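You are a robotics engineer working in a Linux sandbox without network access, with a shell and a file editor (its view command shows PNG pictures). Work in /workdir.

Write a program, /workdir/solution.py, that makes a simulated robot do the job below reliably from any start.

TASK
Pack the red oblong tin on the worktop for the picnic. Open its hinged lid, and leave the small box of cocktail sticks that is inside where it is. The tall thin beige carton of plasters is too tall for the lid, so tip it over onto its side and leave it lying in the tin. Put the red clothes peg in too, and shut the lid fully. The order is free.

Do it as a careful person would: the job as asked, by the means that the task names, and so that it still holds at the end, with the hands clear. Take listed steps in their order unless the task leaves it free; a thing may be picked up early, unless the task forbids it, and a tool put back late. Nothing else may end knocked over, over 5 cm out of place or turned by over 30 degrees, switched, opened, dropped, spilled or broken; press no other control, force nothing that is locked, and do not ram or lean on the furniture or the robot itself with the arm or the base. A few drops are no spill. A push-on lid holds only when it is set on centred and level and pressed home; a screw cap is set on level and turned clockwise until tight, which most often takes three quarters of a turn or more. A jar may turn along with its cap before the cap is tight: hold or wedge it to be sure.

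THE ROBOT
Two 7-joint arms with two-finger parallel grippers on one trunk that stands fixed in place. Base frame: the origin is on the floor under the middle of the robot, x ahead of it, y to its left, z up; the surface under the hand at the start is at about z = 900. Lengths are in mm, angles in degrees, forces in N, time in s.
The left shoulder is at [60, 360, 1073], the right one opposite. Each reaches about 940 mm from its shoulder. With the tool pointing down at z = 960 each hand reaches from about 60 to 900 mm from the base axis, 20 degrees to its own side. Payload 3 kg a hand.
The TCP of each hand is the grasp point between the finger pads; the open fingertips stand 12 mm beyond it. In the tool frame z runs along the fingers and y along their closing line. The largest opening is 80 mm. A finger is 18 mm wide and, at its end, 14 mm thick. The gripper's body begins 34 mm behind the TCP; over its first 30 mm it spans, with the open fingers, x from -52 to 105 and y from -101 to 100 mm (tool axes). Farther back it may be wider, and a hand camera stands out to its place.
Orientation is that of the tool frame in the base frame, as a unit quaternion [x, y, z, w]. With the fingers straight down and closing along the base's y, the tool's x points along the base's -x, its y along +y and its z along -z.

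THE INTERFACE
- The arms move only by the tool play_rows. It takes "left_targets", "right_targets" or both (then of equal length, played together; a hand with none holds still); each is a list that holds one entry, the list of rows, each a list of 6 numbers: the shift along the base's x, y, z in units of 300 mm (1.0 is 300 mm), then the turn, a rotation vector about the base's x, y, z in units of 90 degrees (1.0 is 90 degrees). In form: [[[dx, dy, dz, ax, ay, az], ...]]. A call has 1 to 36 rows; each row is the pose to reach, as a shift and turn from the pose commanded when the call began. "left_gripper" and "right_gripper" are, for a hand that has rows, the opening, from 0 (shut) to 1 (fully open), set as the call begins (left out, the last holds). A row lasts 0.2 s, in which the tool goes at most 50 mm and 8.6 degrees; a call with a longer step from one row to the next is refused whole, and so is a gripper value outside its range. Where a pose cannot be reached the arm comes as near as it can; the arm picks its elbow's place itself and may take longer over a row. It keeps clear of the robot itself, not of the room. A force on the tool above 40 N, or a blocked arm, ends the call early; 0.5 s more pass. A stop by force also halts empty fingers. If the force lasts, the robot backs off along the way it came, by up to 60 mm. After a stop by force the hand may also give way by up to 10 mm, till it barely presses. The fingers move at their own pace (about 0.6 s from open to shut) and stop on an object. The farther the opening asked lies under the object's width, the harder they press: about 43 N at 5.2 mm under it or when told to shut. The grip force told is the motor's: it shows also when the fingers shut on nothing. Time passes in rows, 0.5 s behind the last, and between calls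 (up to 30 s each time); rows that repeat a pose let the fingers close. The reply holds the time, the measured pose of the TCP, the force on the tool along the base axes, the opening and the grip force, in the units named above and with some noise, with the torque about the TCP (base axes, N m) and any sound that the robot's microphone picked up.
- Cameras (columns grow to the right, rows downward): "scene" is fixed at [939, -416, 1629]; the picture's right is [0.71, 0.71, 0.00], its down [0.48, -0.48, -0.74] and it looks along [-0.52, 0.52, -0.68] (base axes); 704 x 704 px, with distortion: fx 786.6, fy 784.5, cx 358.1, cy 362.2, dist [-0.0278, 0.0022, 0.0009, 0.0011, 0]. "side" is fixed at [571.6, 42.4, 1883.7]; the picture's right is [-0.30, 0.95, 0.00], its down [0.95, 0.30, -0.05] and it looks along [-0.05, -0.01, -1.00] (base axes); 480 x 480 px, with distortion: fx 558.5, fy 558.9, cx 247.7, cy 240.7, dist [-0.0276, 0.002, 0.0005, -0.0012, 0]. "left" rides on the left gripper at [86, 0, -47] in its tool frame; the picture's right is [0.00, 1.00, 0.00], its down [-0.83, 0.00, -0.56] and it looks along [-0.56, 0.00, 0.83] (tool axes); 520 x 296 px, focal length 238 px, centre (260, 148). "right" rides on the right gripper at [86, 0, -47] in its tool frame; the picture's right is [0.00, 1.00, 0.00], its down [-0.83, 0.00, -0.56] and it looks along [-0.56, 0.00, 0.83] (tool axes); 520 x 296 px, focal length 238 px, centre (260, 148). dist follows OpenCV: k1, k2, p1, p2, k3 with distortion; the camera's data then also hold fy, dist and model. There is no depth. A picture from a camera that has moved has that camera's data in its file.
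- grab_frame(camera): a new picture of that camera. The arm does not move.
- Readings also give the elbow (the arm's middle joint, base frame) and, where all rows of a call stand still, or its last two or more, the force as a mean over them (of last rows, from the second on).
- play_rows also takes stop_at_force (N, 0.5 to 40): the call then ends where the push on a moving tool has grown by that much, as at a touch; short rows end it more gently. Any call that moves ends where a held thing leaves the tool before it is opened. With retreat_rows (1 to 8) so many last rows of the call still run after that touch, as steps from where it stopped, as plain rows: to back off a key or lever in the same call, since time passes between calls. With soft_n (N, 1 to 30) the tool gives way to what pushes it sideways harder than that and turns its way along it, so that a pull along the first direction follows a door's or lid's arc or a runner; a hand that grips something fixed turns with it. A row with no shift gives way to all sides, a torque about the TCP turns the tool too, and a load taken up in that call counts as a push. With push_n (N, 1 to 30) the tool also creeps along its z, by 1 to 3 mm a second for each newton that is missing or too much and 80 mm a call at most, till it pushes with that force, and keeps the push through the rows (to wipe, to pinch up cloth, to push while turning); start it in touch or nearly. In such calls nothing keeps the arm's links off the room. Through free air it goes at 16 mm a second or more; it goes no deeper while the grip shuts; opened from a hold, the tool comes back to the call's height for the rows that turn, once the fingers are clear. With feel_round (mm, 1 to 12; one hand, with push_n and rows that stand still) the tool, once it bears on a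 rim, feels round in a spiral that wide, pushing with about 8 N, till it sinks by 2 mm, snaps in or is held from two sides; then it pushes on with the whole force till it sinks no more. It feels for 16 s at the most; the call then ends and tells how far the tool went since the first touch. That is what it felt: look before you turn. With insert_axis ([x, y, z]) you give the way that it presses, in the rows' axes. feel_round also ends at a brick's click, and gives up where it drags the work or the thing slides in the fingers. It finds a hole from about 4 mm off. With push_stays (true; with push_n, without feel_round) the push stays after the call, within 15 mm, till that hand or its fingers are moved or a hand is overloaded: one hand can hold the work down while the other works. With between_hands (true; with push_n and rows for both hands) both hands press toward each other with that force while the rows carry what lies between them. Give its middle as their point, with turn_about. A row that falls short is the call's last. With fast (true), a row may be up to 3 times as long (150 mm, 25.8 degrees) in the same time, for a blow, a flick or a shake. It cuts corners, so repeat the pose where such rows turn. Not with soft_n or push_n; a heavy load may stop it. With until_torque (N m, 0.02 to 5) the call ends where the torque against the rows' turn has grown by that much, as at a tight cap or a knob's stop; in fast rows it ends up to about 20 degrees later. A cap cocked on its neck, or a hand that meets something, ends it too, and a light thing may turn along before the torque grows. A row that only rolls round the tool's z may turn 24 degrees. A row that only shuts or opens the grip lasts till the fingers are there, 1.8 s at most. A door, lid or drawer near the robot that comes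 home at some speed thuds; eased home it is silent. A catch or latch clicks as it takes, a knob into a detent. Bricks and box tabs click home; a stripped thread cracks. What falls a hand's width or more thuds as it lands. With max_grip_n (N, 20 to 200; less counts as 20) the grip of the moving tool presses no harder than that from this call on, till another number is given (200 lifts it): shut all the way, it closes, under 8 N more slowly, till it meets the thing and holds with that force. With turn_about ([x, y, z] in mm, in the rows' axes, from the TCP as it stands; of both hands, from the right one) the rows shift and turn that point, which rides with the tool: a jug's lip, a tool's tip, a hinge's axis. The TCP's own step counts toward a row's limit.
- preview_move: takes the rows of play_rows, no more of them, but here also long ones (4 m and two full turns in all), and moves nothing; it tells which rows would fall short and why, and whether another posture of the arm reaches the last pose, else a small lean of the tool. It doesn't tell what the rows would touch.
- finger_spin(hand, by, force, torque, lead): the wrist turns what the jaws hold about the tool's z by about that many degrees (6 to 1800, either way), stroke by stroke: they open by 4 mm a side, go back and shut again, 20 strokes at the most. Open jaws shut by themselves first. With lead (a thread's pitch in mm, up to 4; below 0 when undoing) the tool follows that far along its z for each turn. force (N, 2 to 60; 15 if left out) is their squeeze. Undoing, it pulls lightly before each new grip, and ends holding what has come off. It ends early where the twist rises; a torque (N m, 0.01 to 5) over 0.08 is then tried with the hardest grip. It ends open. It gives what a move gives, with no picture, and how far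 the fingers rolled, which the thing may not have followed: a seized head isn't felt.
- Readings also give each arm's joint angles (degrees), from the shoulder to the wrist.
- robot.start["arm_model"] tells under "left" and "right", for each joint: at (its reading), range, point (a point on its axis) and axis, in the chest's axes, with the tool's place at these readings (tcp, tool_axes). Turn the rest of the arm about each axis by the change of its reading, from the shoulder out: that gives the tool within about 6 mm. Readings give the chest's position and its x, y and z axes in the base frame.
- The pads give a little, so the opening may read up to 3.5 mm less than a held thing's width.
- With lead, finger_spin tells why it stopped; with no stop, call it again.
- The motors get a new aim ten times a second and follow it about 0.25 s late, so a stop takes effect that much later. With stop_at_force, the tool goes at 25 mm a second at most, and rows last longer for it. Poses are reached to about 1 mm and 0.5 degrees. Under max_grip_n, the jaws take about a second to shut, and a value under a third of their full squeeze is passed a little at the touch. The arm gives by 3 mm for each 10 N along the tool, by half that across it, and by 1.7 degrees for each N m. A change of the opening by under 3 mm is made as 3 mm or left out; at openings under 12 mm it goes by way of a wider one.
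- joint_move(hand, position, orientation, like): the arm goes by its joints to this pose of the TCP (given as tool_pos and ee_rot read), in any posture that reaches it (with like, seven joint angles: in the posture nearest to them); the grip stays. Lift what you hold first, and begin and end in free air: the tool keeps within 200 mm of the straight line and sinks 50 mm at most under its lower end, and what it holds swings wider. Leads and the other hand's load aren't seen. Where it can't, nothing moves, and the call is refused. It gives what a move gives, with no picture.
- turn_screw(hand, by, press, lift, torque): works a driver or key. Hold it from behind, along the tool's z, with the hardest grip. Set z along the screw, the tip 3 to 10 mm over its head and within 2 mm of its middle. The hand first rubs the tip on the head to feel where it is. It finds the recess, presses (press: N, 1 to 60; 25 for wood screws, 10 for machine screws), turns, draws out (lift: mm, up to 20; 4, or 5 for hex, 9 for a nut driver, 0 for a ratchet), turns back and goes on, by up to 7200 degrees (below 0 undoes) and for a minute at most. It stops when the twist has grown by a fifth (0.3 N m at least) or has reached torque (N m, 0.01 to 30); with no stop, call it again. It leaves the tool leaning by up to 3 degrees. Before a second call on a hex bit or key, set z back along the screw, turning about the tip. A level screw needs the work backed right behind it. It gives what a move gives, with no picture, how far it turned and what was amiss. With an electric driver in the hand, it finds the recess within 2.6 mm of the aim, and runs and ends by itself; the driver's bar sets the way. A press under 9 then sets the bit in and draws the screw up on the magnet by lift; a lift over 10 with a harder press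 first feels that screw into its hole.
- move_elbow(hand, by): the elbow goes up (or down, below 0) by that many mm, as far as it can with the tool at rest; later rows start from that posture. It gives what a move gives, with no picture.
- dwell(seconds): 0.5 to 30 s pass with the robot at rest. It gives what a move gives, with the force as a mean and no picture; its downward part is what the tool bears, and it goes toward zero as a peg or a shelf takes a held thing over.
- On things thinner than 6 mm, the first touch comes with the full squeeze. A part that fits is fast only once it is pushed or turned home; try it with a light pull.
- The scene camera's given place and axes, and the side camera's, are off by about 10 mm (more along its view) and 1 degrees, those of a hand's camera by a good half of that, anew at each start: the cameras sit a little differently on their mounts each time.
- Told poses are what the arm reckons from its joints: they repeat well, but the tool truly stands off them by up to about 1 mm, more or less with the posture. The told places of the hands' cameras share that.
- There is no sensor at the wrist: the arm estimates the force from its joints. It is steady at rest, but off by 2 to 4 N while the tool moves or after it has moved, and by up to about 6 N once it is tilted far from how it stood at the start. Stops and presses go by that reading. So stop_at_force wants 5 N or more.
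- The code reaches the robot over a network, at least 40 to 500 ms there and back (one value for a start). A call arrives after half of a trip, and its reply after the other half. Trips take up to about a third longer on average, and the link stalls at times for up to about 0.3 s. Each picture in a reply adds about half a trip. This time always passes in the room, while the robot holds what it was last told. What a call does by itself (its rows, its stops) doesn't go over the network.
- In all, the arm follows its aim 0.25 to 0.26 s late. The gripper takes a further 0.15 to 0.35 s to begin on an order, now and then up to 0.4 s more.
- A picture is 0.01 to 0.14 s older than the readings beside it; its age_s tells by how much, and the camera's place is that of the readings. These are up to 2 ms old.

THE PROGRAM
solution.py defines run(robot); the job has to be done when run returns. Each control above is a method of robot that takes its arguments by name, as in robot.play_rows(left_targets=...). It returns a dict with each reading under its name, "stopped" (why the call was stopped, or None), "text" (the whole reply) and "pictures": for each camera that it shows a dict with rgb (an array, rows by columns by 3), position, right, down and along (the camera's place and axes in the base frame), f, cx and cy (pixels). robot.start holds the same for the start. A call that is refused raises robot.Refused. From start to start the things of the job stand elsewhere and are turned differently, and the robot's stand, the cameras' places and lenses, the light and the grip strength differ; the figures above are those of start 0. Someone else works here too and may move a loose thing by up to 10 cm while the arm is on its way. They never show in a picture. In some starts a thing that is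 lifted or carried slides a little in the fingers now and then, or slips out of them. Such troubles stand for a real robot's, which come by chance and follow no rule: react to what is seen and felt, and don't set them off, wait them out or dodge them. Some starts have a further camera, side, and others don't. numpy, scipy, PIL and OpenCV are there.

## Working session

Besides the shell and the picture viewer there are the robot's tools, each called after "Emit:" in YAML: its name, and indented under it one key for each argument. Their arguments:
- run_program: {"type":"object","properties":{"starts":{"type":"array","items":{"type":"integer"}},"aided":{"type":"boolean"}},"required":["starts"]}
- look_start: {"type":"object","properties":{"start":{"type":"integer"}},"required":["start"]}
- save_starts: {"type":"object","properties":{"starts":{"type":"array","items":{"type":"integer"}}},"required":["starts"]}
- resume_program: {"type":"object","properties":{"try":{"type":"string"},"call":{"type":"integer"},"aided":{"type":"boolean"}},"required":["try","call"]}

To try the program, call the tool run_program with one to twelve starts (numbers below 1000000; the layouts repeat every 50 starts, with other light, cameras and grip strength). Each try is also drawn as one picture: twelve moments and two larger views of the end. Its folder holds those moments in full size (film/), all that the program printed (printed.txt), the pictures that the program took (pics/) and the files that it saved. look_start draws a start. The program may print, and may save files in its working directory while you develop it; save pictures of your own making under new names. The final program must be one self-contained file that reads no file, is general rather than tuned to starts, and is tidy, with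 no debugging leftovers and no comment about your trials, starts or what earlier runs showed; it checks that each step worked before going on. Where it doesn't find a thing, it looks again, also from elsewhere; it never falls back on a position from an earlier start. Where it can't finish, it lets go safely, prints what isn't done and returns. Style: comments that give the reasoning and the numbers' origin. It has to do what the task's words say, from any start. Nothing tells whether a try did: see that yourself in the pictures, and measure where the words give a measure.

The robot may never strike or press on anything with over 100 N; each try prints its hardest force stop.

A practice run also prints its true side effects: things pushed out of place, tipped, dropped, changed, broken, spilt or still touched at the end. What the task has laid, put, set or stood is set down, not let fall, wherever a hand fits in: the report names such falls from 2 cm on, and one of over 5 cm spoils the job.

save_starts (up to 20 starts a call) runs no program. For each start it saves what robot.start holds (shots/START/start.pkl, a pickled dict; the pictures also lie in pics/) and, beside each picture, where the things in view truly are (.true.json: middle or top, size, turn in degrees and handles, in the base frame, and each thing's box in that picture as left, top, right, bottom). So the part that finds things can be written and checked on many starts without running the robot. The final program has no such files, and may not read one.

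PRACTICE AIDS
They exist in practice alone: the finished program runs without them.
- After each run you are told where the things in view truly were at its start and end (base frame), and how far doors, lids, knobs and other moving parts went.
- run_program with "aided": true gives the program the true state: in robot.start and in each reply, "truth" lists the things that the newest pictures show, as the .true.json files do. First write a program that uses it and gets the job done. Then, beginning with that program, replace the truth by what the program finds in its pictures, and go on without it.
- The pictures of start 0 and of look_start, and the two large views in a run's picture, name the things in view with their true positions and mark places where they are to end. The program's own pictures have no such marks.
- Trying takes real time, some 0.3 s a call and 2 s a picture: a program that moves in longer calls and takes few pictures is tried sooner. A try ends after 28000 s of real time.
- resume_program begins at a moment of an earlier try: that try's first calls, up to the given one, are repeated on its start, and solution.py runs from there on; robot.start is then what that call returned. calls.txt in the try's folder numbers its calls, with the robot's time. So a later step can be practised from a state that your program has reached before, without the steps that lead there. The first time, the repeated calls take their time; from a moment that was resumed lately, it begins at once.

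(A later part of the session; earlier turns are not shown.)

```bash
cd /workdir; cat parts/60_plan.py
```

```text
# ---------------------------------------------------------------- planning

class Scene(namedtuple("Scene", "front back tin angle things")):
    """What is known: the free strip of worktop, the tin, its lid's angle, the loose things."""

    def without(self, *names):
        return self._replace(things={n: t for n, t in self.things.items() if n not in names})

    def having(self, name, thing):
        return self._replace(things={**self.things, name: thing})

    def tin_solids(self):
        return [apply(self.tin, BODY), apply(lid_pose(self.tin, self.angle), LID)]

    def in_tin(self, pose):
        return (abs(inverse(self.tin) @ pose)[:3, 3] < (65, 90, RIM)).all()

    def within_walls(self, thing):
        """With 4 mm for the error of the fits."""
        return (abs(apply(inverse(self.tin), solid(thing))[:, :2]) < (67, 91)).all()

    def with_tin(self, tin, angle):
        """What is in the tin moves with it."""
        moved = tin @ inverse(self.tin)
        inside = {n: Thing(moved @ t.pose, t.size) for n, t in self.things.items() if self.in_tin(t.pose)}
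        return self._replace(tin=tin, angle=angle, things={**self.things, **inside})

    def inside(self):
        return [n for n, t in self.things.items() if self.in_tin(t.pose)]

    def outside(self):
        return [n for n in self.things if n not in self.inside()]

    def loose(self, *left_out):
        return [self.things[n] for n in self.outside() if n not in left_out]

    def room_boxes(self):
        """The back row has clear glasses, which pictures hardly show, so it counts as steps
        all along: the mugs' handles, then the height of the jug, then the appliances."""
        steps = [(shift(self.back + x + 300, 0, TOP), (600, 3000, 2 * z)) for x, z in ((-20, 92), (5, 111), (110, 320))]
        return [(shift(700, 0, TOP - 100), (2000, 3000, 200)), *steps]

    def tin_boxes(self):
        lid = lid_pose(self.tin, self.angle)
        boxes = [(lid @ shift(z=(RIM + LID_TOP) / 2), (130, 180, LID_TOP - RIM)), (lid @ shift(71, 0, 84), TAB)]
        for s in (-1, 1):
            boxes += [(self.tin @ shift(64 * s, 0, RIM / 2), (2, 180, RIM)),
                      (self.tin @ shift(0, 88.5 * s, RIM / 2), (130, 3, RIM))]
        return boxes

    def boxes(self):
        """All that is in the way, the worktop first."""
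        return self.room_boxes() + self.tin_boxes() + list(self.things.values())


# reach and hold are the tool's pose in the thing's frame before and after the fingers shut.
Grasp = namedtuple("Grasp", "reach hold opening width cost")
Move = namedtuple("Move", "hand grasp goal")
STAND_OFF = shift(z=-70)        # from there, what the fingers aim at is in the picture's middle
# What a plan may allow itself, tried in this order: how near the front edge it puts a thing (one
# that slips from rim height bounces up to 100 mm), how high it carries, how far the peg's middle
# sinks after it is let go, how much nearer the back row the hand comes, and taking the peg by an end.
Leeway = namedtuple("Leeway", "edge height fall deeper by_ends", defaults=[0, False])
LEEWAYS = [Leeway(105, 1130, 20), Leeway(75, 1130, 20), *[Leeway(75, 1230, fall) for fall in (20, 25, 36)],
           *[Leeway(75, 1230, 36, deeper) for deeper in (9, 18)],
           *[Leeway(edge, 1230, 36, deeper, True) for edge, deeper in ((75, 18), (75, 28), (45, 38), (75, 50))]]
# Ways to let the peg go: how steeply it hangs, and how far its low end is above the tin's floor.
HANGS = np.array([(33, 0), (35, 0), (38, 0), (44, 0), (26, 7), (17, 14), (26, 13), (11, 22), (20, 22)])
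PLAY = 10.0                     # the fingers open by this much to let go


def carton_grasps(size, tipping):
    """15 mm inside the top. For tipping, at a corner and leaning, so as to stay
    above the worktop through a quarter turn."""
    z = max(size[2] / 2 - 15, 19 - size[2] / 2)
    ways = (grid([size[0] / 2 - 15], (15, 30, 45, 60, 75), (0, 180), (0, 180)) if tipping else
            grid(np.arange(-2, 3) * (size[0] - 38) / 4, (0, 10, -10, 20, -20), (0, 180), [0]))
    poses = turn(Z, ways[:, 3]) @ shift(ways[:, 0], 0, z) @ leaning(ways[:, 1], ways[:, 2])
    costs = abs(ways[:, 1] - 45) / 3 if tipping else abs(ways[:, 0]) / 2 + abs(ways[:, 1]) / 2
    return [Grasp(p, p, min(size[1] + 35, 80), size[1], c) for p, c in zip(poses, costs)]


def low_grip(x, lean, flip, air=1.2):
    """A grip on the peg with so much air under the fingertips' lowest corner."""
    height = air + 12 * np.cos(np.radians(lean)) + 9 * abs(np.sin(np.radians(lean)))
    return shift(x, 0, height - PEG[2] / 2) @ leaning(lean, flip)


def peg_grasps(packing, by_ends=False):
    """The palm is longer than the tin, so the fingertips stay 35 mm above its floor. For
    packing, the peg is thus taken by its jaws with the tool leaning, and then hangs down.
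    Where room is short it may be taken askew (it turns as the fingers shut), end to end, or
    by_ends: by the very jaws or by the handles, which press together. Both are 8.5 mm thick.

    The peg tapers, so it bears on the corner of each pad that points to its middle. Beyond
    a lean of 26 degrees that corner would ride over its upper edge and squeeze it out."""
    if packing:
        return [Grasp(grip, grip, 36, 10, 0) for grip in [low_grip(-29, -26, flip, 0.4) for flip in (0, 180)]]
    ways = grid((-29, 26), range(-36, 37, 18)) if by_ends else [(-22, 0), *grid([-6], range(-54, 55, 18))]
    grasps = []
    for lean, flip in grid((0, 20, -20, 35, -35, 50, -50), (0, 180)):
        grip, lengthwise = low_grip(0, lean, flip), turn(Z, 90) @ low_grip(0, lean, flip)
        grasps += [Grasp(shift(x) @ turn(Z, askew) @ grip, shift(x) @ grip, 40 + 0.6 * abs(askew),
                         8.5 if by_ends else 12, abs(lean) / 4 + abs(askew) / 2 + abs(x) / 2)
                   for x, askew in ways if abs(askew) + abs(lean) < 57 and -40 < lean * np.sign(x) < 26]
        grasps.append(Grasp(lengthwise, lengthwise, 80, PEG[0], 60 + abs(lean) / 4))
    return grasps


def packing_goals(scene, name, leeway):
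    """Free poses in the tin and their costs. The open lid leaves the palm room only along the
    hinge, so both things lie across the tin: the carton best far from the sticks, the peg
    between them. The peg is let go with its far end on the floor and its middle under 20 mm
    up; higher only where the hand fits in no deeper."""
    sticks = scene.things.get("sticks")
    side = np.sign((inverse(scene.tin) @ sticks.pose)[1, 3]) if sticks else 0
    taken = [scene.things[n] for n in scene.without(name).inside()]
    if name == "carton":
        y, yaw, askew = grid(np.arange(-36, 37, 12) if side else [0], (0, 180), (0, 14, -14) if side else [0]).T
        size, goals = ON_SIDE, placed(0, y, FLOOR + ON_SIDE[2] / 2, yaw + askew)
        # The rim curves in toward the corners, so no edge of the carton may lie beyond 50 mm from the middle.
        beyond = abs(apply(goals, cuboid(size))[..., 1]).max(1) > 50
        costs = np.where(beyond, np.inf, abs(y + 33 * side) / 2 + 2 * abs(askew))
    else:
        x, y, yaw, way = grid((8, 20), np.arange(-54, 55, 9) if side else [0], (0, 180), range(len(HANGS))).T
        hang, above = HANGS[way.astype(int)].T
        fall = above + PEG[0] / 2 * np.sin(np.radians(hang)) + PEG[2] / 2 * (np.cos(np.radians(hang)) - 1)
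        size, goals = PEG, placed(x, y, FLOOR + PEG[2] / 2 + fall, yaw) @ turn(Y, hang)
        costs = np.where(fall < leeway.fall, 6 * (fall - fall.min()) + above + abs(y - (20 + above) * side) / 4, np.inf)
        if side and "carton" not in scene.inside():         # keep the carton's place free
            ends = packing_ends(scene, "carton", leeway, True) or packing_ends(scene, "carton", leeway, False)
            taken += [Thing(move.goal, ON_SIDE) for _, move in ends[:1]]
    goals = scene.tin @ goals
    # Nothing is to end on top of something else.
    room = room_round(goals, size, scene.tin_boxes() + [(pose, (*s[:2], 300)) for pose, s in taken])
    free = (room > 2) & (costs < np.inf)
    return goals[free], (costs + 10 * np.maximum(6 - room, 0))[free]


def room_round(poses, size, boxes):
    return gap(apply(poses, thing_balls(Thing(np.eye(4), size))[:, :3]), 5, boxes)


def lowering(scene, goal, size):
    """How far a thing comes straight down onto its goal: from 25 mm above worktop or rim."""
    return 25 + (TOP + RIM - base_of(Thing(goal, size)) if scene.in_tin(goal) else 0)


def end_costs(scene, name, hand, grasp, poses, taking, margin=0):
    """How awkward it is to take a thing from, or put it at, each pose; inf where it can't be done."""
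    worktop, *others = scene.without(name).boxes()
    tools = (poses @ (grasp.reach if taking else grasp.hold))[:, None]
    rises = shift(z=np.linspace(0, lowering(scene, poses[0], scene.things[name].size), 4))
    ways = np.concatenate([rises @ tools, tools @ shift(z=np.linspace(0, STAND_OFF[2, 3], 4)[1:])], 1)
    spare = ease(hand, ways).min(1) - margin
    costs, near = np.full(len(poses), np.inf), spare > 0
    if near.any():
        balls = hand_balls(grasp.opening if taking else grasp.width + PLAY)
        rooms = clearance(hand, ways[near], balls, others) - margin
        fits = (rooms.min(1) > 2) & (clearance(hand, ways[near, 0], balls, [worktop]) > 0.5)
        strain = np.maximum(25 - spare[near], 0) + 2 * np.maximum(12 - rooms[:, 1:].min(1), 0)
        costs[near] = np.where(fits, strain, np.inf)
    return costs


def carrying(scene, name, hand, start, held, goal, highest):
    """A route for a held thing to above its goal. What slips out shouldn't fall far or
    off the worktop, so it goes as low as it can, and never beyond the front edge.

    The carton can slide down by some 30 mm before it leaves the fingertips, and would then drag
    the tin along by its rim. So the thing also counts 18 mm lower; the route adds 12 mm. Held
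    off its middle, the carton can swing down too, by about as much again as it is held off."""
    end = shift(z=lowering(scene, goal, held.size)) @ goal @ inverse(held.pose)
    sag = 18 + (apart(end, goal) if scene.in_tin(goal) and held.size != PEG else 0)
    slid = [Thing(shift(*-sag * tool[2, :3]) @ held.pose, held.size) for tool in (start, end)]
    balls = np.vstack([hand_balls(held.size[1]), *map(thing_balls, [held, *slid])])
    heights = np.arange(min(start[2, 3], end[2, 3]), highest, 15)
    return route(hand, start, end, balls, scene.without(name).boxes(), heights, scene.front + 30)


def whole_way(scene, name, move, highest):
    """The tool's poses through a move, or None if the thing can't be carried there."""
    hand, grasp, goal = move
    thing = scene.things[name]
    taken = thing.pose @ grasp.reach
    legs = carrying(scene, name, hand, shift(z=20) @ taken, Thing(inverse(grasp.hold), thing.size), goal, highest)
    if legs is None:
        return None
    return [taken @ STAND_OFF, taken, *legs[1][::4], legs[2][-1], goal @ grasp.hold, goal @ grasp.hold @ STAND_OFF]


def best_first(offers, count):
    """The cheapest possible few of each hand's (cost, move, ...); alike moves fail alike."""
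    offers = sorted((o for o in offers if o[0] < np.inf), key=lambda o: o[0])
    return sorted((o for hand in SIDE for o in [o for o in offers if o[1].hand == hand][:count]), key=lambda o: o[0])


def when_packing(scene, name):
    """The scene as it will be when a thing goes in: the lid open, the peg before the carton."""
    return scene if scene.angle >= AJAR else scene._replace(angle=OPEN).without(*["peg"] * (name == "carton"))


def packing_ends(scene, name, leeway, as_it_lies):
    """The best moves that end in the tin; if as_it_lies, only with grasps that the thing offers now."""
    pose, size = scene.things[name]
    if as_it_lies and size not in (ON_SIDE, PEG):
        return []
    goals, goal_costs = packing_goals(scene, name, leeway)
    offers = []
    for hand, grasp in itertools.product(SIDE, peg_grasps(True) if name == "peg" else carton_grasps(ON_SIDE, False)):
        cost = grasp.cost + (end_costs(scene, name, hand, grasp, pose[None], True)[0] if as_it_lies else 0)
        if cost < np.inf and len(goals):
            costs = cost + goal_costs + end_costs(scene, name, hand, grasp, goals, False)
            offers += [(costs[i], Move(hand, grasp, goals[i])) for i in np.argsort(costs)[:2]]
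    return best_first(offers, 10)


def deepened(scene, move, highest):
    """The move with the carton up to 7 mm deeper in the fingers, where the palm has room for
    that. If it then slides by 20 mm, it is still held by more than the pads' very tips."""
    hand, grasp, goal = move
    for grip in shift(z=(-7, -4)) @ grasp.hold:
        deep = Move(hand, grasp._replace(reach=grip, hold=grip), goal)
        cost = sum(end_costs(scene, "carton", hand, deep.grasp, pose[None], taking)[0]
                   for pose, taking in ((scene.things["carton"].pose, True), (goal, False)))
        if cost < np.inf and whole_way(scene, "carton", deep, highest):
            return deep
    return move


def plan_packing(scene, name, leeway, reachable):
    """A move that takes a thing from where it is into the tin, or None."""
    x, _, z = scene.things[name].pose[:3, 3]
    if x < scene.front + leeway.edge - 15 or z > ON_LID:
        return None
    ahead, scene = scene.angle < AJAR, when_packing(scene, name)
    for _, move in best_first(packing_ends(scene, name, leeway, True), 3):
        way = whole_way(scene, name, move, leeway.height)
        if way and (ahead or reachable(move.hand, way)):
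            return deepened(scene, move, leeway.height) if name == "carton" else move
    return None


def free_spots(scene, name, edge):
    """Places on the worktop with room round them. Those come first that are on the way to the
    tin and in the strip's middle, from where a thing that slips won't bounce out of reach."""
    spots = grid(np.arange(scene.front + edge, scene.back - 70, 45), np.arange(-480, 481, 40), [TOP + 10])
    spots = spots[gap(spots[:, None], 0, scene.without(name).boxes()[1:]) > 65]
    length = apart(shift(*spots.T), scene.things[name].pose) + 1.3 * apart(shift(*spots.T), scene.tin)
    return spots[np.argsort(length + 3 * abs(spots[:, 0] - scene.front - 150))]


def plan_setting_out(scene, name, leeway, reachable, may_tip=True):
    """A move on the worktop that brings a thing nearer to being packed, or None. It tips the
    carton onto its narrow side (a flat one first onto its end), turns a thing or hands it over."""
    pose, size = scene.things[name]
    tipping = may_tip and size in (UPRIGHT, FLAT)
    after = size[::-1] if tipping else size
    grasps = peg_grasps(False, leeway.by_ends) if size == PEG else carton_grasps(size, tipping)
    takes = best_first([(grasp.cost + end_costs(scene, name, hand, grasp, pose[None], True)[0], Move(hand, grasp, None))
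                        for grasp in grasps for hand in SIDE], 8)
    if after in (ON_SIDE, PEG):
        later = when_packing(scene, name).having(name, Thing(pose, after))
        # It saves much searching to leave out the moves that fail even from right above their goals.
        nexts = [(cost, move) for cost, move in packing_ends(later, name, leeway, False)
                 if whole_way(later.having(name, Thing(shift(z=RIM) @ move.goal, after)), name, move, leeway.height)]
    else:       # it has yet to be tipped, which is easiest with the tool leaning half-way
        later = scene.having(name, Thing(pose, after))
        nexts = [(0, Move(hand, grasp, None))
                 for grasp in carton_grasps(after, True) for hand in SIDE if not grasp.cost]
    tried = 0
    for x, y, _ in free_spots(scene, name, leeway.edge) if takes and nexts else ():
        rests = placed(x, y, TOP + after[2] / 2, np.arange(0, 360, 22.5))
        # The other loose thing needs room for the hand as well.
        room = np.minimum(room_round(rests, after, scene.without(name).boxes()[1:]),
                          room_round(rests, after, scene.loose(name)) - 60)
        useful = (room > 35) & (tipping | (mismatch(rests, pose, cuboid(after)) > 15))
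        # The next grip gets a margin, as the thing will lie a little differently.
        onward = np.array([cost + end_costs(later, name, move.hand, move.grasp, rests, True, 6)
                           for cost, move in nexts])
        onward += np.where(useful, 0, np.inf)
        offers = []
        for cost, (hand, grasp, _) in takes if onward.min() < np.inf else ():
            # Tipping brings the grasped side to the top.
            goals = rests @ turn(Y, -90) @ turn(Z, 180 * (grasp.hold[0, 3] < 0)) if tipping else rests
            costs = (cost + onward.min(0) + 10 * np.linalg.norm(goals[:, :3, 1] - pose[:3, 1], axis=1)
                     + end_costs(scene, name, hand, grasp, goals, False))
            i = np.argmin(costs)
            _, then = nexts[np.argmin(onward[:, i])]
            offers.append((costs[i], Move(hand, grasp, goals[i]), Thing(rests[i], after), then))
        for _, move, rest, then in best_first(offers, 1):
            way = whole_way(scene, name, move, leeway.height)
            if (way and (then.goal is None or whole_way(later.having(name, rest), name, then, leeway.height))
                    and reachable(move.hand, way)):
                return move
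            tried += 1
        if tried > 40:
            break
    return None


def plan_shifting(scene, name, leeway, reachable):
    """A move that takes a carton to where it can be tipped, or None."""
    if scene.things[name].size not in (UPRIGHT, FLAT):
        return None
    return plan_setting_out(scene, name, leeway, reachable, may_tip=False)


def plan_move(scene, name, reachable):
    """The next move toward packing a thing, taking no more leeway than is needed, or None."""
    for leeway, planner in [*itertools.product(LEEWAYS, (plan_packing, plan_setting_out)),
                            *itertools.product(LEEWAYS, [plan_shifting])]:
        move = planner(scene._replace(back=scene.back + leeway.deeper), name, leeway, reachable)
        if move:
            return move
    return None


def carton_first(scene):
    """The peg is best packed first, since the fingers that hold it need more room than the carton
    does. But where it can't be lowered to the floor, it might bounce into the carton's place."""
    def plan(state, name):
        return plan_move(state, name, lambda *_: True)

    peg = plan(scene, "peg")
    dropped = peg and base_of(Thing(peg.goal, PEG)) > TOP + FLOOR + 5
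    carton = dropped and plan(scene, "carton")
    if not carton or not scene.in_tin(carton.goal):
        return False
    return plan(scene.having("carton", Thing(carton.goal, ON_SIDE)), "peg") is not None


def tools_at(tin, lean, flip, points, x, z):
    """Tool poses, leaning toward the tin's front, that have the points at (x, 0, z) when unflipped."""
    tools = tin @ leaning(lean) @ shift(-x, 0, -z) @ turn(Z, flip)
    tools[:, :3, 3] += points[:, :3, 3] - tin[:3, 3]
    return tools


def lid_angles(start, end):
    return np.linspace(start, end, int(abs(end - start) / 3) + 2)


def leading(tin, lean, flip, start, end):
    """The tool's poses as it leads the lid by its tab, which juts 12 mm from the lid's edge.
    The fingers, 18 mm wide, pinch its sides 6 mm from their tips and keep 2.5 mm off that edge."""
    angles = lid_angles(start, end)
    slant = np.radians(angles + lean)
    grips = lid_pose(tin, angles) @ shift(67.5 + 6 * abs(np.sin(slant)) + 9 * abs(np.cos(slant)), 0, 84)
    return tools_at(tin, lean, flip, grips, 0 * angles, 6)


def pushing(tin, lean, flip, start, end):
    """The tool's poses as shut fingers push the tab's underside, from 8 degrees ahead of it.
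    They overlap it by 9 mm; once the lid slants away from them, their tips bear on it."""
    angles = lid_angles(start - 8, end)
    side = 9 + 9 * np.tan(np.radians(np.maximum(angles + lean - 90, 0)))
    return tools_at(tin, lean, flip, lid_pose(tin, angles) @ shift(77, 0, 82), side, 3)


def shutting(tin, lean, flip, start, end):
    """The tool's poses as shut fingers push the lid over, from 6 degrees behind it. While it leans
    against them, they overlap the tab's end by 17 mm; then their tips bear on its top."""
    angles = lid_angles(start + 6, end)
    slant = np.radians(np.minimum(angles + lean, 90))
    beyond = np.radians(angles + lean) - slant
    tips = shift(77 - 17 * np.cos(beyond) + 9 * np.sin(beyond) - 12 * np.cos(slant), 0,
                 LID_TOP + 17 * np.sin(beyond) + 9 * np.cos(beyond) * abs(np.sin(slant)))
    return tools_at(tin, lean, flip, lid_pose(tin, angles) @ tips, 0 * angles, 12)


def plan_lid(scene, manner, end, reachable):
    """The hand, lean and flip with which to turn the lid to an angle."""
    found = []
    for deeper, hand, (lean, flip) in itertools.product({leeway.deeper for leeway in LEEWAYS}, SIDE,
                                                        grid(range(-20, 41, 5), (0, 180))):
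        others = scene._replace(back=scene.back + deeper).room_boxes() + list(scene.things.values())
        way = manner(scene.tin, lean, flip, scene.angle, end)
        way = np.concatenate([way[:1] @ STAND_OFF, way[::4], way[-1:], way[-1:] @ shift(z=-30)])
        spare, room = ease(hand, way).min(), clearance(hand, way, hand_balls(45), others).min()
        for tool, angle in ((way[1], scene.angle), (way[-2], end)):
            room = min(room, gap(apply(tool, PALM[:, :3]), PALM[:, 3], scene._replace(angle=angle).tin_boxes()))
        if spare > 0 and room > 3 and np.ptp(last_joint(hand, way)) < 90:
            cost = 10 * deeper + max(30 - spare, 0) + max(20 - room, 0) + abs(lean + 5) / 2
            found.append((cost, hand, lean, flip, way))
    for _, hand, lean, flip, way in sorted(found, key=lambda f: f[0]):
        if reachable(hand, way):
            return hand, lean, flip
    raise GiveUp("neither hand reaches the lid's tab")


def plan_look(scene, target, toward, at_work):
    """A hand and pose from which the camera sees a point from about that direction."""
    yaws, leans, distances = grid(np.arange(0, 360, 30), (0, 12, 24, 34), (280, 330)).T
    tools = turn(Z, yaws) @ leaning(leans)
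    cameras = tools @ CAMERA
    tools[:, :3, 3] = target - distances[:, None] * cameras[:, :3, 2] - cameras[:, :3, 3]
    off = np.degrees(np.arccos(np.clip(-cameras[:, :3, 2] @ unit(toward), -1, 1)))
    offers = []
    for hand in SIDE:
        spare, room = ease(hand, tools), clearance(hand, tools[:, None], hand_balls(80), scene.boxes())[:, 0]
        costs = 2 * off + distances / 10 + np.maximum(30 - spare, 0) + 15 * (hand != at_work[0])
        costs += abs(last_joint(hand, tools) - last_joint(hand, at_work[1][hand])) / 15
        costs[(spare < 5) | (room < 20)] = np.inf
        offers.append((costs.min(), hand, tools[np.argmin(costs)]))
    cost, hand, pose = min(offers, key=lambda o: o[0])
    return (hand, pose) if cost < np.inf else None
```

```bash
cd /workdir; cat parts/70_robot.py; sed -n 1,200p parts/80_job.py
```

```text
# --------------------------------------------------------------- the robot

HAND = cuboid((60, 60, 60))     # points round the TCP, by which two of its poses are compared


class Arms:
    """The robot's controls in terms of poses."""

    def __init__(self, robot):
        self.robot, self.reading = robot, robot.start
        self.mounts, self.gains = dict.fromkeys(SIDE, np.eye(4)), dict.fromkeys(SIDE, 1)
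        self.failures = []          # (hand, pose) where an arm fell short or a grip failed

    def pose(self, hand):
        pose = shift(*self.reading[f"{hand}_tool_pos"])
        pose[:3, :3] = Rotation.from_quat(self.reading[f"{hand}_ee_rot"]).as_matrix()
        return pose

    def width(self, hand):
        return self.reading[f"{hand}_width"]

    def rows(self, hand, poses):
        """Rows count from the commanded pose, but a stop resets that; the measured one
        is always within 1 mm of it."""
        start, poses = self.pose(hand), np.array(poses)
        turns = Rotation.from_matrix(poses[:, :3, :3] @ start[:3, :3].T).as_rotvec(degrees=True)
        for before, now in zip(turns, turns[1:]):       # a turn goes on past 180 degrees
            now -= 360 * unit(now) * (np.linalg.norm(now - before) > 180)
        return {f"{hand}_targets": [np.hstack([(poses[:, :3, 3] - start[:3, 3]) / 300, turns / 90]).tolist()]}

    def call(self, control, **arguments):
        try:
            return getattr(self.robot, control)(**arguments)
        except self.robot.Refused as reason:
            raise Mishap(f"the robot refused ({reason})") from None

    def move(self, hand, poses, pace=40.0, **options):
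        """Go through the poses at about pace mm a row. Gives how far short of the last it ends."""
        way = [self.pose(hand), *poses]
        fine = np.concatenate([way[:1], *[line(a, b, pace / 6, pace / 36) for a, b in zip(way, way[1:])]])
        turns = Rotation.from_matrix(fine[1:, :3, :3] @ np.swapaxes(fine[:-1, :3, :3], 1, 2)).magnitude()
        steps = np.maximum(np.linalg.norm(np.diff(fine[:, :3, 3], axis=0), axis=1), 6 * np.degrees(turns))
        rows = fine[1:][np.diff(np.cumsum(steps) // pace, append=np.inf) > 0]
        # With 20 rows a call, no row's turn from the call's start comes to 180 degrees.
        for part in np.split(rows, range(20, len(rows), 20)):
            self.reading = self.call("play_rows", **self.rows(hand, part), **options)
            if self.reading["stopped"]:
                break
            if self.short_of(hand, part[-1]) > 15:
                self.failures.append((hand, way[-1]))
                raise Mishap(f"the {hand} hand didn't get where it was sent")
        return self.short_of(hand, way[-1])

    def short_of(self, hand, pose):
        return mismatch(self.pose(hand), pose, HAND)

    def feel(self, hand, *poses, pace=5.0):
        """A slow move that ends at a touch; under 6 N the force's own drift would end it."""
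        return self.move(hand, poses, pace, stop_at_force=6)

    def grip(self, hand, opening):
        """Set the fingers, with the least force that can be asked for. Gives their width."""
        for _ in range(2):      # a jolt halts them half-way
            self.reading = self.call("play_rows", **self.rows(hand, [self.pose(hand)] * 8), max_grip_n=20,
                                     **{f"{hand}_gripper": min(opening / 80, 1)})
            if not self.reading["stopped"]:
                break
        return self.width(hand)

    def wound(self, hand):
        """The arm picks its own posture. Move by move the elbow leans over, and the
        first and third joints wind against each other toward their stops."""
        first, _, third = self.reading[f"{hand}_joint angles"][:3]
        return abs(first - third) > 70

    def unwind(self, hand):
        """Back to the posture with the elbow up. This needs free air all round the hand."""
        self.reading = self.call("joint_move", hand=hand, position=self.reading[f"{hand}_tool_pos"],
                                 orientation=self.reading[f"{hand}_ee_rot"],
                                 like=[0, -30, 0, 120, 0, 90, self.reading[f"{hand}_joint angles"][6]])

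    def reaches(self, hand, poses):
        """Whether the arm finds that it can go through the poses from where it is, and none has failed twice."""
        if sum(h == hand and mismatch(np.array(poses), pose, HAND).min() < 11 for h, pose in self.failures) > 1:
            return False
        picked = np.array(poses)[np.unique(np.linspace(0, len(poses) - 1, 36).round().astype(int))]
        try:
            return f"{hand} hand would fall short" not in self.call("preview_move", **self.rows(hand, picked))
        except Mishap:          # the way is too long to preview
            return False

    def look(self, hand):
        view = View(hand, self.call("grab_frame", camera=hand)["pictures"][hand], self.width(hand))
        view.pose, view.rgb = view.told @ self.mounts[hand], view.raw * self.gains[hand]
        return view


# ----------------------------------------------------------------- the job

# For the left hand, mirrored for the right: x, y, z, yaw, lean. The views overlap widely
# and come from all round, and the hand stays above the open lid (220 mm).
SURVEY = [(590, 120, 1200, 55, 0), (560, 380, 1200, 0, 0), (640, 170, 1200, -90, 0), (650, 220, 1170, 180, 30)]
PARK = (420, 500, 1250, -45, 0)
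SIZES = {"carton": (UPRIGHT, ON_SIDE, FLAT), "peg": (PEG,), "sticks": (STICKS,)}
LAYERS = {"carton": card_layers, "peg": red_layers}
LAYERS_ON_LID = {"carton": bright_layers, "peg": lid_layers}
LAYERS_IN_TIN = {"carton": bright_layers, "peg": red_layers, "sticks": green_layers}


def posture(hand, x, y, z, yaw, lean):
    return placed(x, SIDE[hand] * y, z, SIDE[hand] * yaw) @ leaning(lean)


class Job:
    def __init__(self, robot):
        self.arms = Arms(robot)
        self.scene = None
        self.at_work = "right"      # the other hand is parked
        self.tab_missed = []        # the tin's supposed poses where no tab was felt
        self.refusals = 0           # how often a fit wasn't believed

    # ---- getting about

    def way_to(self, hand, pose):
        """Empty, the hand crosses above the upright carton's height, wherever that may be."""
        boxes = self.scene.boxes() if self.scene else [(shift(700, 0, TOP), (2000, 3000, 2))]
        return route(hand, self.arms.pose(hand), pose, hand_balls(80), boxes, np.arange(1075, 1300, 30))

    def follow(self, hand, legs, pace, **options):
        for leg in legs:
            if self.arms.short_of(hand, leg[-1]) > 1.5:
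                self.arms.move(hand, leg, pace, **options)
                if self.arms.reading["stopped"]:
                    raise Mishap(f"the {hand} hand met something or lost what it held")

    def park(self):
        self.go(self.at_work, posture(self.at_work, *PARK))
        if self.arms.wound(self.at_work):
            self.arms.unwind(self.at_work)

    def use(self, hand):
        if hand != self.at_work:
            self.park()
            self.at_work = hand

    def go(self, hand, pose, opening=80):
        self.use(hand)
        legs = self.way_to(hand, pose)
        if legs is None:
            raise Mishap(f"the {hand} hand has no clear way")
        self.follow(hand, legs[:1], 40)
        self.follow(hand, legs[1:], 40, **{f"{hand}_gripper": opening / 80})
        if abs(self.arms.width(hand) - opening) > 3:
            self.arms.grip(hand, opening)

    def reachable(self, hand, way):
        self.use(hand)
        legs = self.way_to(hand, way[0])
        return legs is not None and self.arms.reaches(hand, [*legs[1][::6], legs[1][-1], *way])

    # ---- looking

    def insist(self, quality, least, doubt):
        """A dull or blurred camera lowers all fits, so each refusal lowers the bar a little."""
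        if quality < least - 0.04 * min(self.refusals, 4):
            self.refusals += 1
            raise Mishap(doubt)

    def look_at(self, target, toward=Z):
        """A list of the one view of a point, empty if no hand gets there."""
        plan = plan_look(self.scene, target, toward, (self.at_work, {h: self.arms.pose(h) for h in SIDE}))
        if plan is None:
            return []
        self.go(*plan)
        return [self.arms.look(plan[0])]

    def survey(self, aside):
        """Look over the whole worktop, from places shifted aside by so many mm, and find everything afresh."""
        views = []
        for hand in sorted(SIDE, key=lambda h: (h == self.at_work) == (self.scene is None)):
            for place in SURVEY:
                self.go(hand, shift(y=SIDE[hand] * aside) @ posture(hand, *place))
                views.append(self.arms.look(hand))
        if self.scene is None:
            self.arms.mounts = calibrate(views)
        front, back = self.scene[:2] if self.scene else free_strip(views)
        self.arms.gains = white_balance(views, front, back)
        tin, angle, quality = find_tin(views, strip_area(front, back))
        note("tin", tin, angle, quality)
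        self.insist(quality, 0.4, "the tin isn't to be seen")
        scene = self.scene or Scene(front, back, tin, angle, {})
        self.scene = scene.without(*self.waiting()).with_tin(tin, angle)
        if angle >= AJAR:
            self.look_inside()
        for name in ("carton", "peg"):
            if name not in self.scene.things:
                self.find_outside(name, views)
        if angle == 0:
            self.find_front(views)

    def find_front(self, views):
        """The tab is on the wall that bears the lettering: its contrast is 0.16 and more, the
        plain wall's under 0.08. A side where the fingers have missed the tab comes second."""
        def promise(tin):
            misses = sum(mismatch(tin, tried, BODY) < 10 for tried in self.tab_missed)
            return -misses, lettering(views, tin, hidden) or 0.12

        tins, hidden = [self.scene.tin, self.scene.tin @ turn(Z, 180)], [*map(solid, self.scene.loose())]
        for tin in sorted(tins, key=lambda t: t[0, 0]):
            if all(lettering(views, t, hidden) is None for t in tins):
                views = views + self.look_at(apply(tin, np.array([(65, 0, 45)]))[0], tin[:3, 0] + 1.4 * Z)
        note("lettering", [lettering(views, t, hidden) for t in tins])
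        self.scene = self.scene.with_tin(max(tins, key=promise), 0.0)

    def find_outside(self, name, views):
        """Where the views don't show the thing, look straight down at more places. What
        has slipped while it was carried across the shut tin may lie on the lid."""
        front, back, tin = self.scene[:3]
        area = strip_area(front - 10, back + (20 if name == "peg" else -5))     # the egg box passes for a carton
        searches = [([], TOP, area), (grid([(front + back) / 2], (-380, -130, 130, 380), [TOP]), TOP, area)]
        if self.scene.angle == 0:
            searches.append(([tin[:3, 3]], ON_LID, (tin, (130, 180))))
        best = None, 0.0
        for places, base, area in searches:
            if best[1] < SURE:
                views = views + [view for place in places for view in self.look_at(place)]
                layers, hidden = self.sight(name, base)
                best = max(best, find_thing(views, layers, SIZES[name], base, area, hidden, 10), key=lambda f: f[1])
                note(name, *best)
        self.insist(best[1], FAIR, f"the {name} isn't to be seen")
        self.scene = self.scene.having(name, best[0])

    def sight(self, name, base):
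        """The layers that show a thing resting at this height, and what may hide it."""
        return (LAYERS_ON_LID[name], []) if base > TOP + RIM else (LAYERS[name], self.scene.tin_solids())

    def look_inside(self, laid=None):
        """Measure the open tin and what lies in it. What was seen there before may now be hidden.

        In there, true outlines fit at 0.49 and more, chance ones at up to 0.42. Less will do for the
        sticks at first, which the task says are there, and near the pose in which a thing was just laid."""
        views = self.look_at(self.scene.tin[:3, 3])
        self.scene = self.scene.with_tin(*self.refit_tin(views))
        floor = self.scene.tin, (110, 160)
        for name in [name for name in SIZES if name not in self.scene.outside()]:
            thing, quality = find_thing(views, LAYERS_IN_TIN[name], SIZES[name], TOP + FLOOR, floor, [], 4)
            note("inside", name, thing, quality, None if thing is None else inverse(self.scene.tin) @ thing.pose)
            if quality > 0.25 and self.scene.within_walls(thing):
                expected = name == "sticks" or laid is not None and apart(thing.pose, laid) < 15
                if quality > 0.44 or expected and name not in self.scene.things:
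                    self.scene = self.scene.having(name, thing)

    def refit_tin(self, views, hidden=()):
        hidden = [*map(solid, self.scene.loose()), *hidden]
        tin, angle, quality = fit_tin(views, self.scene.tin, self.scene.angle, hidden, 4.0)
        note("tin", tin, angle, quality)
        self.insist(quality, 0.3, "the tin isn't where it was")
        return tin, angle

    def check_tin(self, view, hidden=()):
        """From close by only a part of the tin shows and its fit is good to just 3 mm, so a
        smaller change isn't believed. Gives the lid's angle."""
        tin, angle = self.refit_tin([view], hidden)
        if apart(tin, self.scene.tin) > 4 or mismatch(tin, self.scene.tin, BODY) > 7:
            self.scene = self.scene.with_tin(tin, self.scene.angle)
        return angle

    def refit_thing(self, name, view):
        """Measure a thing from close by. One that has slid or was pushed along itself
        still fits its old place fairly well, so the surroundings are searched too. With an end out
        of view, a label's edge can outdo the true end by 0.08, so the old place gets that much ahead."""
        old = self.scene.things[name]
        layers, hidden = self.sight(name, base_of(old))
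        note("shows", view.shows(thing_balls(old)[:, :3], hidden))
        if view.shows(thing_balls(old)[:, :3], hidden) < 0.2:       # it is in the tin or behind it
            return old
        fits = [fit_thing([view], layers, Thing(old.pose @ shift(x), old.size), hidden) for x in (0, -12, 12, -24, 24)]
        thing, quality = max(fits, key=lambda f: f[1] + 0.08 * (f is fits[0]))
        rival, rival_quality = find_thing([view], layers, [old.size], base_of(old), (old.pose, (130, 130)), hidden, 3)
        note(name, thing, quality, rival, rival_quality)
        elsewhere = rival is not None and apart(rival.pose, thing.pose) > 6
        self.insist(quality, max(0.4, elsewhere * rival_quality - 0.1), f"the {name} isn't where it was")
        self.scene = self.scene.having(name, thing)
        return thing

    # ---- handling

    def check_grip(self, name, hand, grasp):
        """The pads' give and the peg's taper account for 1.6 mm. Taken by its handles, the peg is 4 mm thinner."""
        note("width", self.arms.width(hand), grasp.width)
        if abs(self.arms.width(hand) - grasp.width) > 2.5:
            raise Mishap(f"the {name} isn't in the fingers as it should be")

    def take(self, name, hand, grasp):
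        """Grip a thing and lift it by 20 mm. Gives the tool's pose at the grip."""
        self.go(hand, self.scene.things[name].pose @ grasp.reach @ STAND_OFF, grasp.opening)
        tool = self.refit_thing(name, self.arms.look(hand)).pose @ grasp.reach
```

```bash
cd /workdir; sed -n 200,410p parts/80_job.py
```

```text
        tool = self.refit_thing(name, self.arms.look(hand)).pose @ grasp.reach
        try:
            # The last 3 mm go slower still, as the fingertips may reach the worktop.
            if (self.arms.feel(hand, tool @ shift(z=-55), tool @ shift(z=-3)) > 4
                    or self.arms.feel(hand, tool, pace=1.0) > 4):
                raise Mishap(f"the fingers met something on their way to the {name}")
            self.arms.grip(hand, 0)
            self.arms.look(hand)  # dev
            self.check_grip(name, hand, grasp)
        except Mishap:
            self.arms.failures.append((hand, tool))
            self.release(hand, grasp.opening)
            raise
        if self.arms.feel(hand, shift(z=20) @ tool) > 4 or self.arms.reading["stopped"]:
            self.arms.grip(hand, 0)         # if the thing has stayed behind, the fingers are still closing
        return tool

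    def carry(self, name, hand, held, goal):
        for leeway in LEEWAYS:
            scene = self.scene._replace(back=self.scene.back + leeway.deeper)
            legs = carrying(scene, name, hand, self.arms.pose(hand), held, goal, leeway.height + 25)
            if legs:
                self.follow(hand, legs[:2], 25)
                self.follow(hand, legs[2:], 5, stop_at_force=6)
                return
        raise Mishap(f"there is no clear way for the {name}")

    def put(self, name, hand, grasp, goal):
        """Carry the held thing to above its goal, lower it, let go and draw back."""
        held = Thing(inverse(grasp.hold), self.scene.things[name].size)
        self.arms.look(hand)  # dev
        self.check_grip(name, hand, grasp)
        self.carry(name, hand, held, goal)
        view = self.arms.look(hand)
        self.check_grip(name, hand, grasp)
        if self.scene.in_tin(goal):
            in_tin = inverse(self.scene.tin) @ goal
            self.check_tin(view, [apply(view.tool, solid(held))])
            goal = self.scene.tin @ in_tin
        tool = goal @ inverse(held.pose)
        above = shift(z=lowering(self.scene, goal, held.size)) @ tool
        short = self.arms.feel(hand, above, tool)
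        note("put short", short, self.arms.reading["stopped"])
        # A thing that has slid down in the fingers touches up to 30 mm early, but the sticks' box is 25 mm high.
        if short > (23 if self.scene.in_tin(goal) else 30):
            self.arms.feel(hand, above)
            if self.scene.in_tin(goal):
                self.scene = self.scene.having("obstacle", Thing(shift(*goal[:2, 3], TOP), (10, 10, 1)))
            raise Mishap(f"the {name} met something on its way down")
        self.release(hand, self.arms.width(hand) + PLAY if self.scene.in_tin(goal) else grasp.opening)
        self.scene = self.scene.having(name, settled(Thing(goal, held.size)))

    def put_back(self, name, hand, grasp, taken):
        """Set a held thing down where it was taken or, failing that, on what is below it."""
        try:
            self.put(name, hand, grasp, taken @ inverse(grasp.hold))
        except Mishap:
            if self.arms.grip(hand, 0) > 4:
                self.arms.feel(hand, shift(z=TOP + 10 - self.arms.pose(hand)[2, 3]) @ self.arms.pose(hand))
                self.release(hand, grasp.opening)

    def release(self, hand, opening):
        self.arms.grip(hand, opening)
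        self.arms.feel(hand, self.arms.pose(hand) @ STAND_OFF)

    def transfer(self, name, move):
        """Make a move, and see that the thing has ended where it should."""
        hand, grasp, goal = move
        note("move", name, hand, goal, grasp.cost, goal @ grasp.hold)
        taken = self.take(name, hand, grasp)
        try:
            self.put(name, hand, grasp, goal)
        except Mishap:
            if self.arms.grip(hand, 0) > 4:       # right after a slip, the fingers are still closing
                self.put_back(name, hand, grasp, taken)
            raise
        if not self.scene.in_tin(goal):
            self.refit_thing(name, self.arms.look(hand))
            return
        self.scene = self.scene.without(name, "obstacle")
        self.look_inside(goal)
        if name not in self.scene.things:
            raise Mishap(f"the {name} isn't to be seen in the tin")

    def approach_lid(self, manner, end, opening):
        """Measure the lid from close by and bring the fingers to its tab. Gives the hand and its way on."""
        hand, lean, flip = plan_lid(self.scene, manner, end, self.reachable)
        note("lid", hand, lean, flip)
        self.go(hand, manner(self.scene.tin, lean, flip, self.scene.angle, end)[0] @ STAND_OFF, 45)
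        angle = self.check_tin(self.arms.look(hand))
        self.scene = self.scene._replace(angle=angle)
        way = manner(self.scene.tin, lean, flip, self.scene.angle, end)
        self.arms.move(hand, [way[0] @ shift(z=-50)], 10, **{f"{hand}_gripper": opening / 80})
        if self.arms.feel(hand, way[0]) > 5:
            self.arms.feel(hand, way[0] @ STAND_OFF)
            raise Mishap("the fingers met something on their way to the tab")
        return hand, way[1:]

    def lift_lid(self):
        """Raise the lid by its tab, pinched so lightly (2.2 mm under its width) that it swivels between the pads."""
        hand, way = self.approach_lid(leading, STEEP, 45)
        try:
            if self.arms.grip(hand, TAB[1] - 2.2) < TAB[1] - 0.8:
                self.tab_missed.append(self.scene.tin)
                raise Mishap("the tab isn't between the fingers")
            short = self.arms.move(hand, way, 7.0, stop_at_force=12)
            note("lid short", short, self.arms.width(hand), self.arms.reading["stopped"])
            self.scene = self.scene._replace(angle=STEEP)
            if short > 12 or self.arms.width(hand) < TAB[1] - 0.8:
                raise Mishap("the lid didn't go all the way up")
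        finally:
            self.arms.grip(hand, 45)
            self.arms.feel(hand, self.arms.pose(hand) @ shift(z=-30))

    def push_lid(self):
        """Open the steep lid fully. Led by the tab so far, it would drag the light tin along."""
        hand, way = self.approach_lid(pushing, OPEN, 0)
        self.arms.move(hand, way, 7.0, stop_at_force=12)
        note("push", self.arms.reading["stopped"])
        self.arms.feel(hand, self.arms.pose(hand) @ shift(z=-30))
        self.scene = self.scene._replace(angle=OPEN)
        self.look_inside()

    def shut_lid(self):
        """Push the lid over and home. The fingers' height then tells if it is: 2 mm are 1 degree."""
        hand, way = self.approach_lid(shutting, 0.0, 0)
        short = self.arms.move(hand, way[:-1], 7.0, stop_at_force=12)
        note("shut short", short, self.arms.reading["stopped"])
        for force in (8, 24) if short < 20 else ():     # the task gives 24 N as the most that a clip takes
            self.arms.move(hand, [shift(z=-12) @ way[-1]], 5.0, stop_at_force=force)
            gape = self.arms.pose(hand)[2, 3] - way[-1, 2, 3]
            note("gape", gape, self.arms.reading[f"{hand}_contact_force"], self.arms.reading["stopped"])
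            self.arms.move(hand, [way[-1] @ shift(z=-30)], 10)
            if abs(gape) < 3.5:
                self.scene = self.scene._replace(angle=0.0)
                return
        self.arms.feel(hand, self.arms.pose(hand) @ shift(z=-30))
        raise Mishap("the lid isn't shut fully")

    # ---- the order of things

    def waiting(self):
        """What is yet to be packed. A carton that stands in the tin doesn't count as packed."""
        packed = [n for n in self.scene.inside() if self.scene.things[n].size != UPRIGHT] if self.scene else []
        return [name for name in ("carton", "peg") if name not in packed]

    def setting_out(self, scene):
        """A thing that has to be moved on the worktop before it can be packed, and that move."""
        for name in self.waiting():
            move = plan_move(scene, name, self.reachable)
            if move and not scene.in_tin(move.goal):
                return name, move
        return None

    def step(self):
        """Do the next thing that the scene calls for. Tells whether that was the last."""
        if self.arms.wound(self.at_work):
            self.park()
        waiting = self.waiting()
        if not waiting:
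            self.shut_lid()
        elif self.scene.angle < STEEP - 15:
            # The open lid is in the way, so things are set out before it goes up.
            chore = self.setting_out(self.scene)
            self.transfer(*chore) if chore else self.lift_lid()
        elif self.scene.angle < AJAR:
            self.push_lid()
        else:
            self.pack(waiting if len(waiting) == 1 or carton_first(self.scene) else waiting[::-1])
        return not waiting

    def pack(self, names):
        """Bring the first thing that can be moved nearer to being packed."""
        for name in names:
            move = plan_move(self.scene, name, self.reachable)
            if move:
                self.transfer(name, move)
                return
        if "obstacle" in self.scene.things:         # there is no other place, so that one is tried again
            self.scene = self.scene.without("obstacle")
        elif self.setting_out(self.scene._replace(angle=0.0)):      # only the lid is in the way
            self.shut_lid()
        else:
            raise GiveUp(f"no hand can bring the {names[0]} into the tin")

    def work(self):
        for attempt in range(12):
            try:
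                self.survey((0, 40, -30)[attempt % 3])
                for _ in range(14):
                    if self.step():
                        return
            except Mishap as mishap:
                print(f"Looking again: {mishap}.")
                note("MISHAP", mishap)
        raise GiveUp("too much went wrong")


def run(robot):
    job = Job(robot)
    try:
        job.work()
    except GiveUp as reason:
        undone = [f"packing the {name}" for name in job.waiting()] + ["shutting the lid on them"]
        print(f"Not done: {', '.join(undone)}; {reason}.")
    try:
        job.park()
    except Mishap as reason:
        print(f"Not done: drawing the hand back; {reason}.")
```

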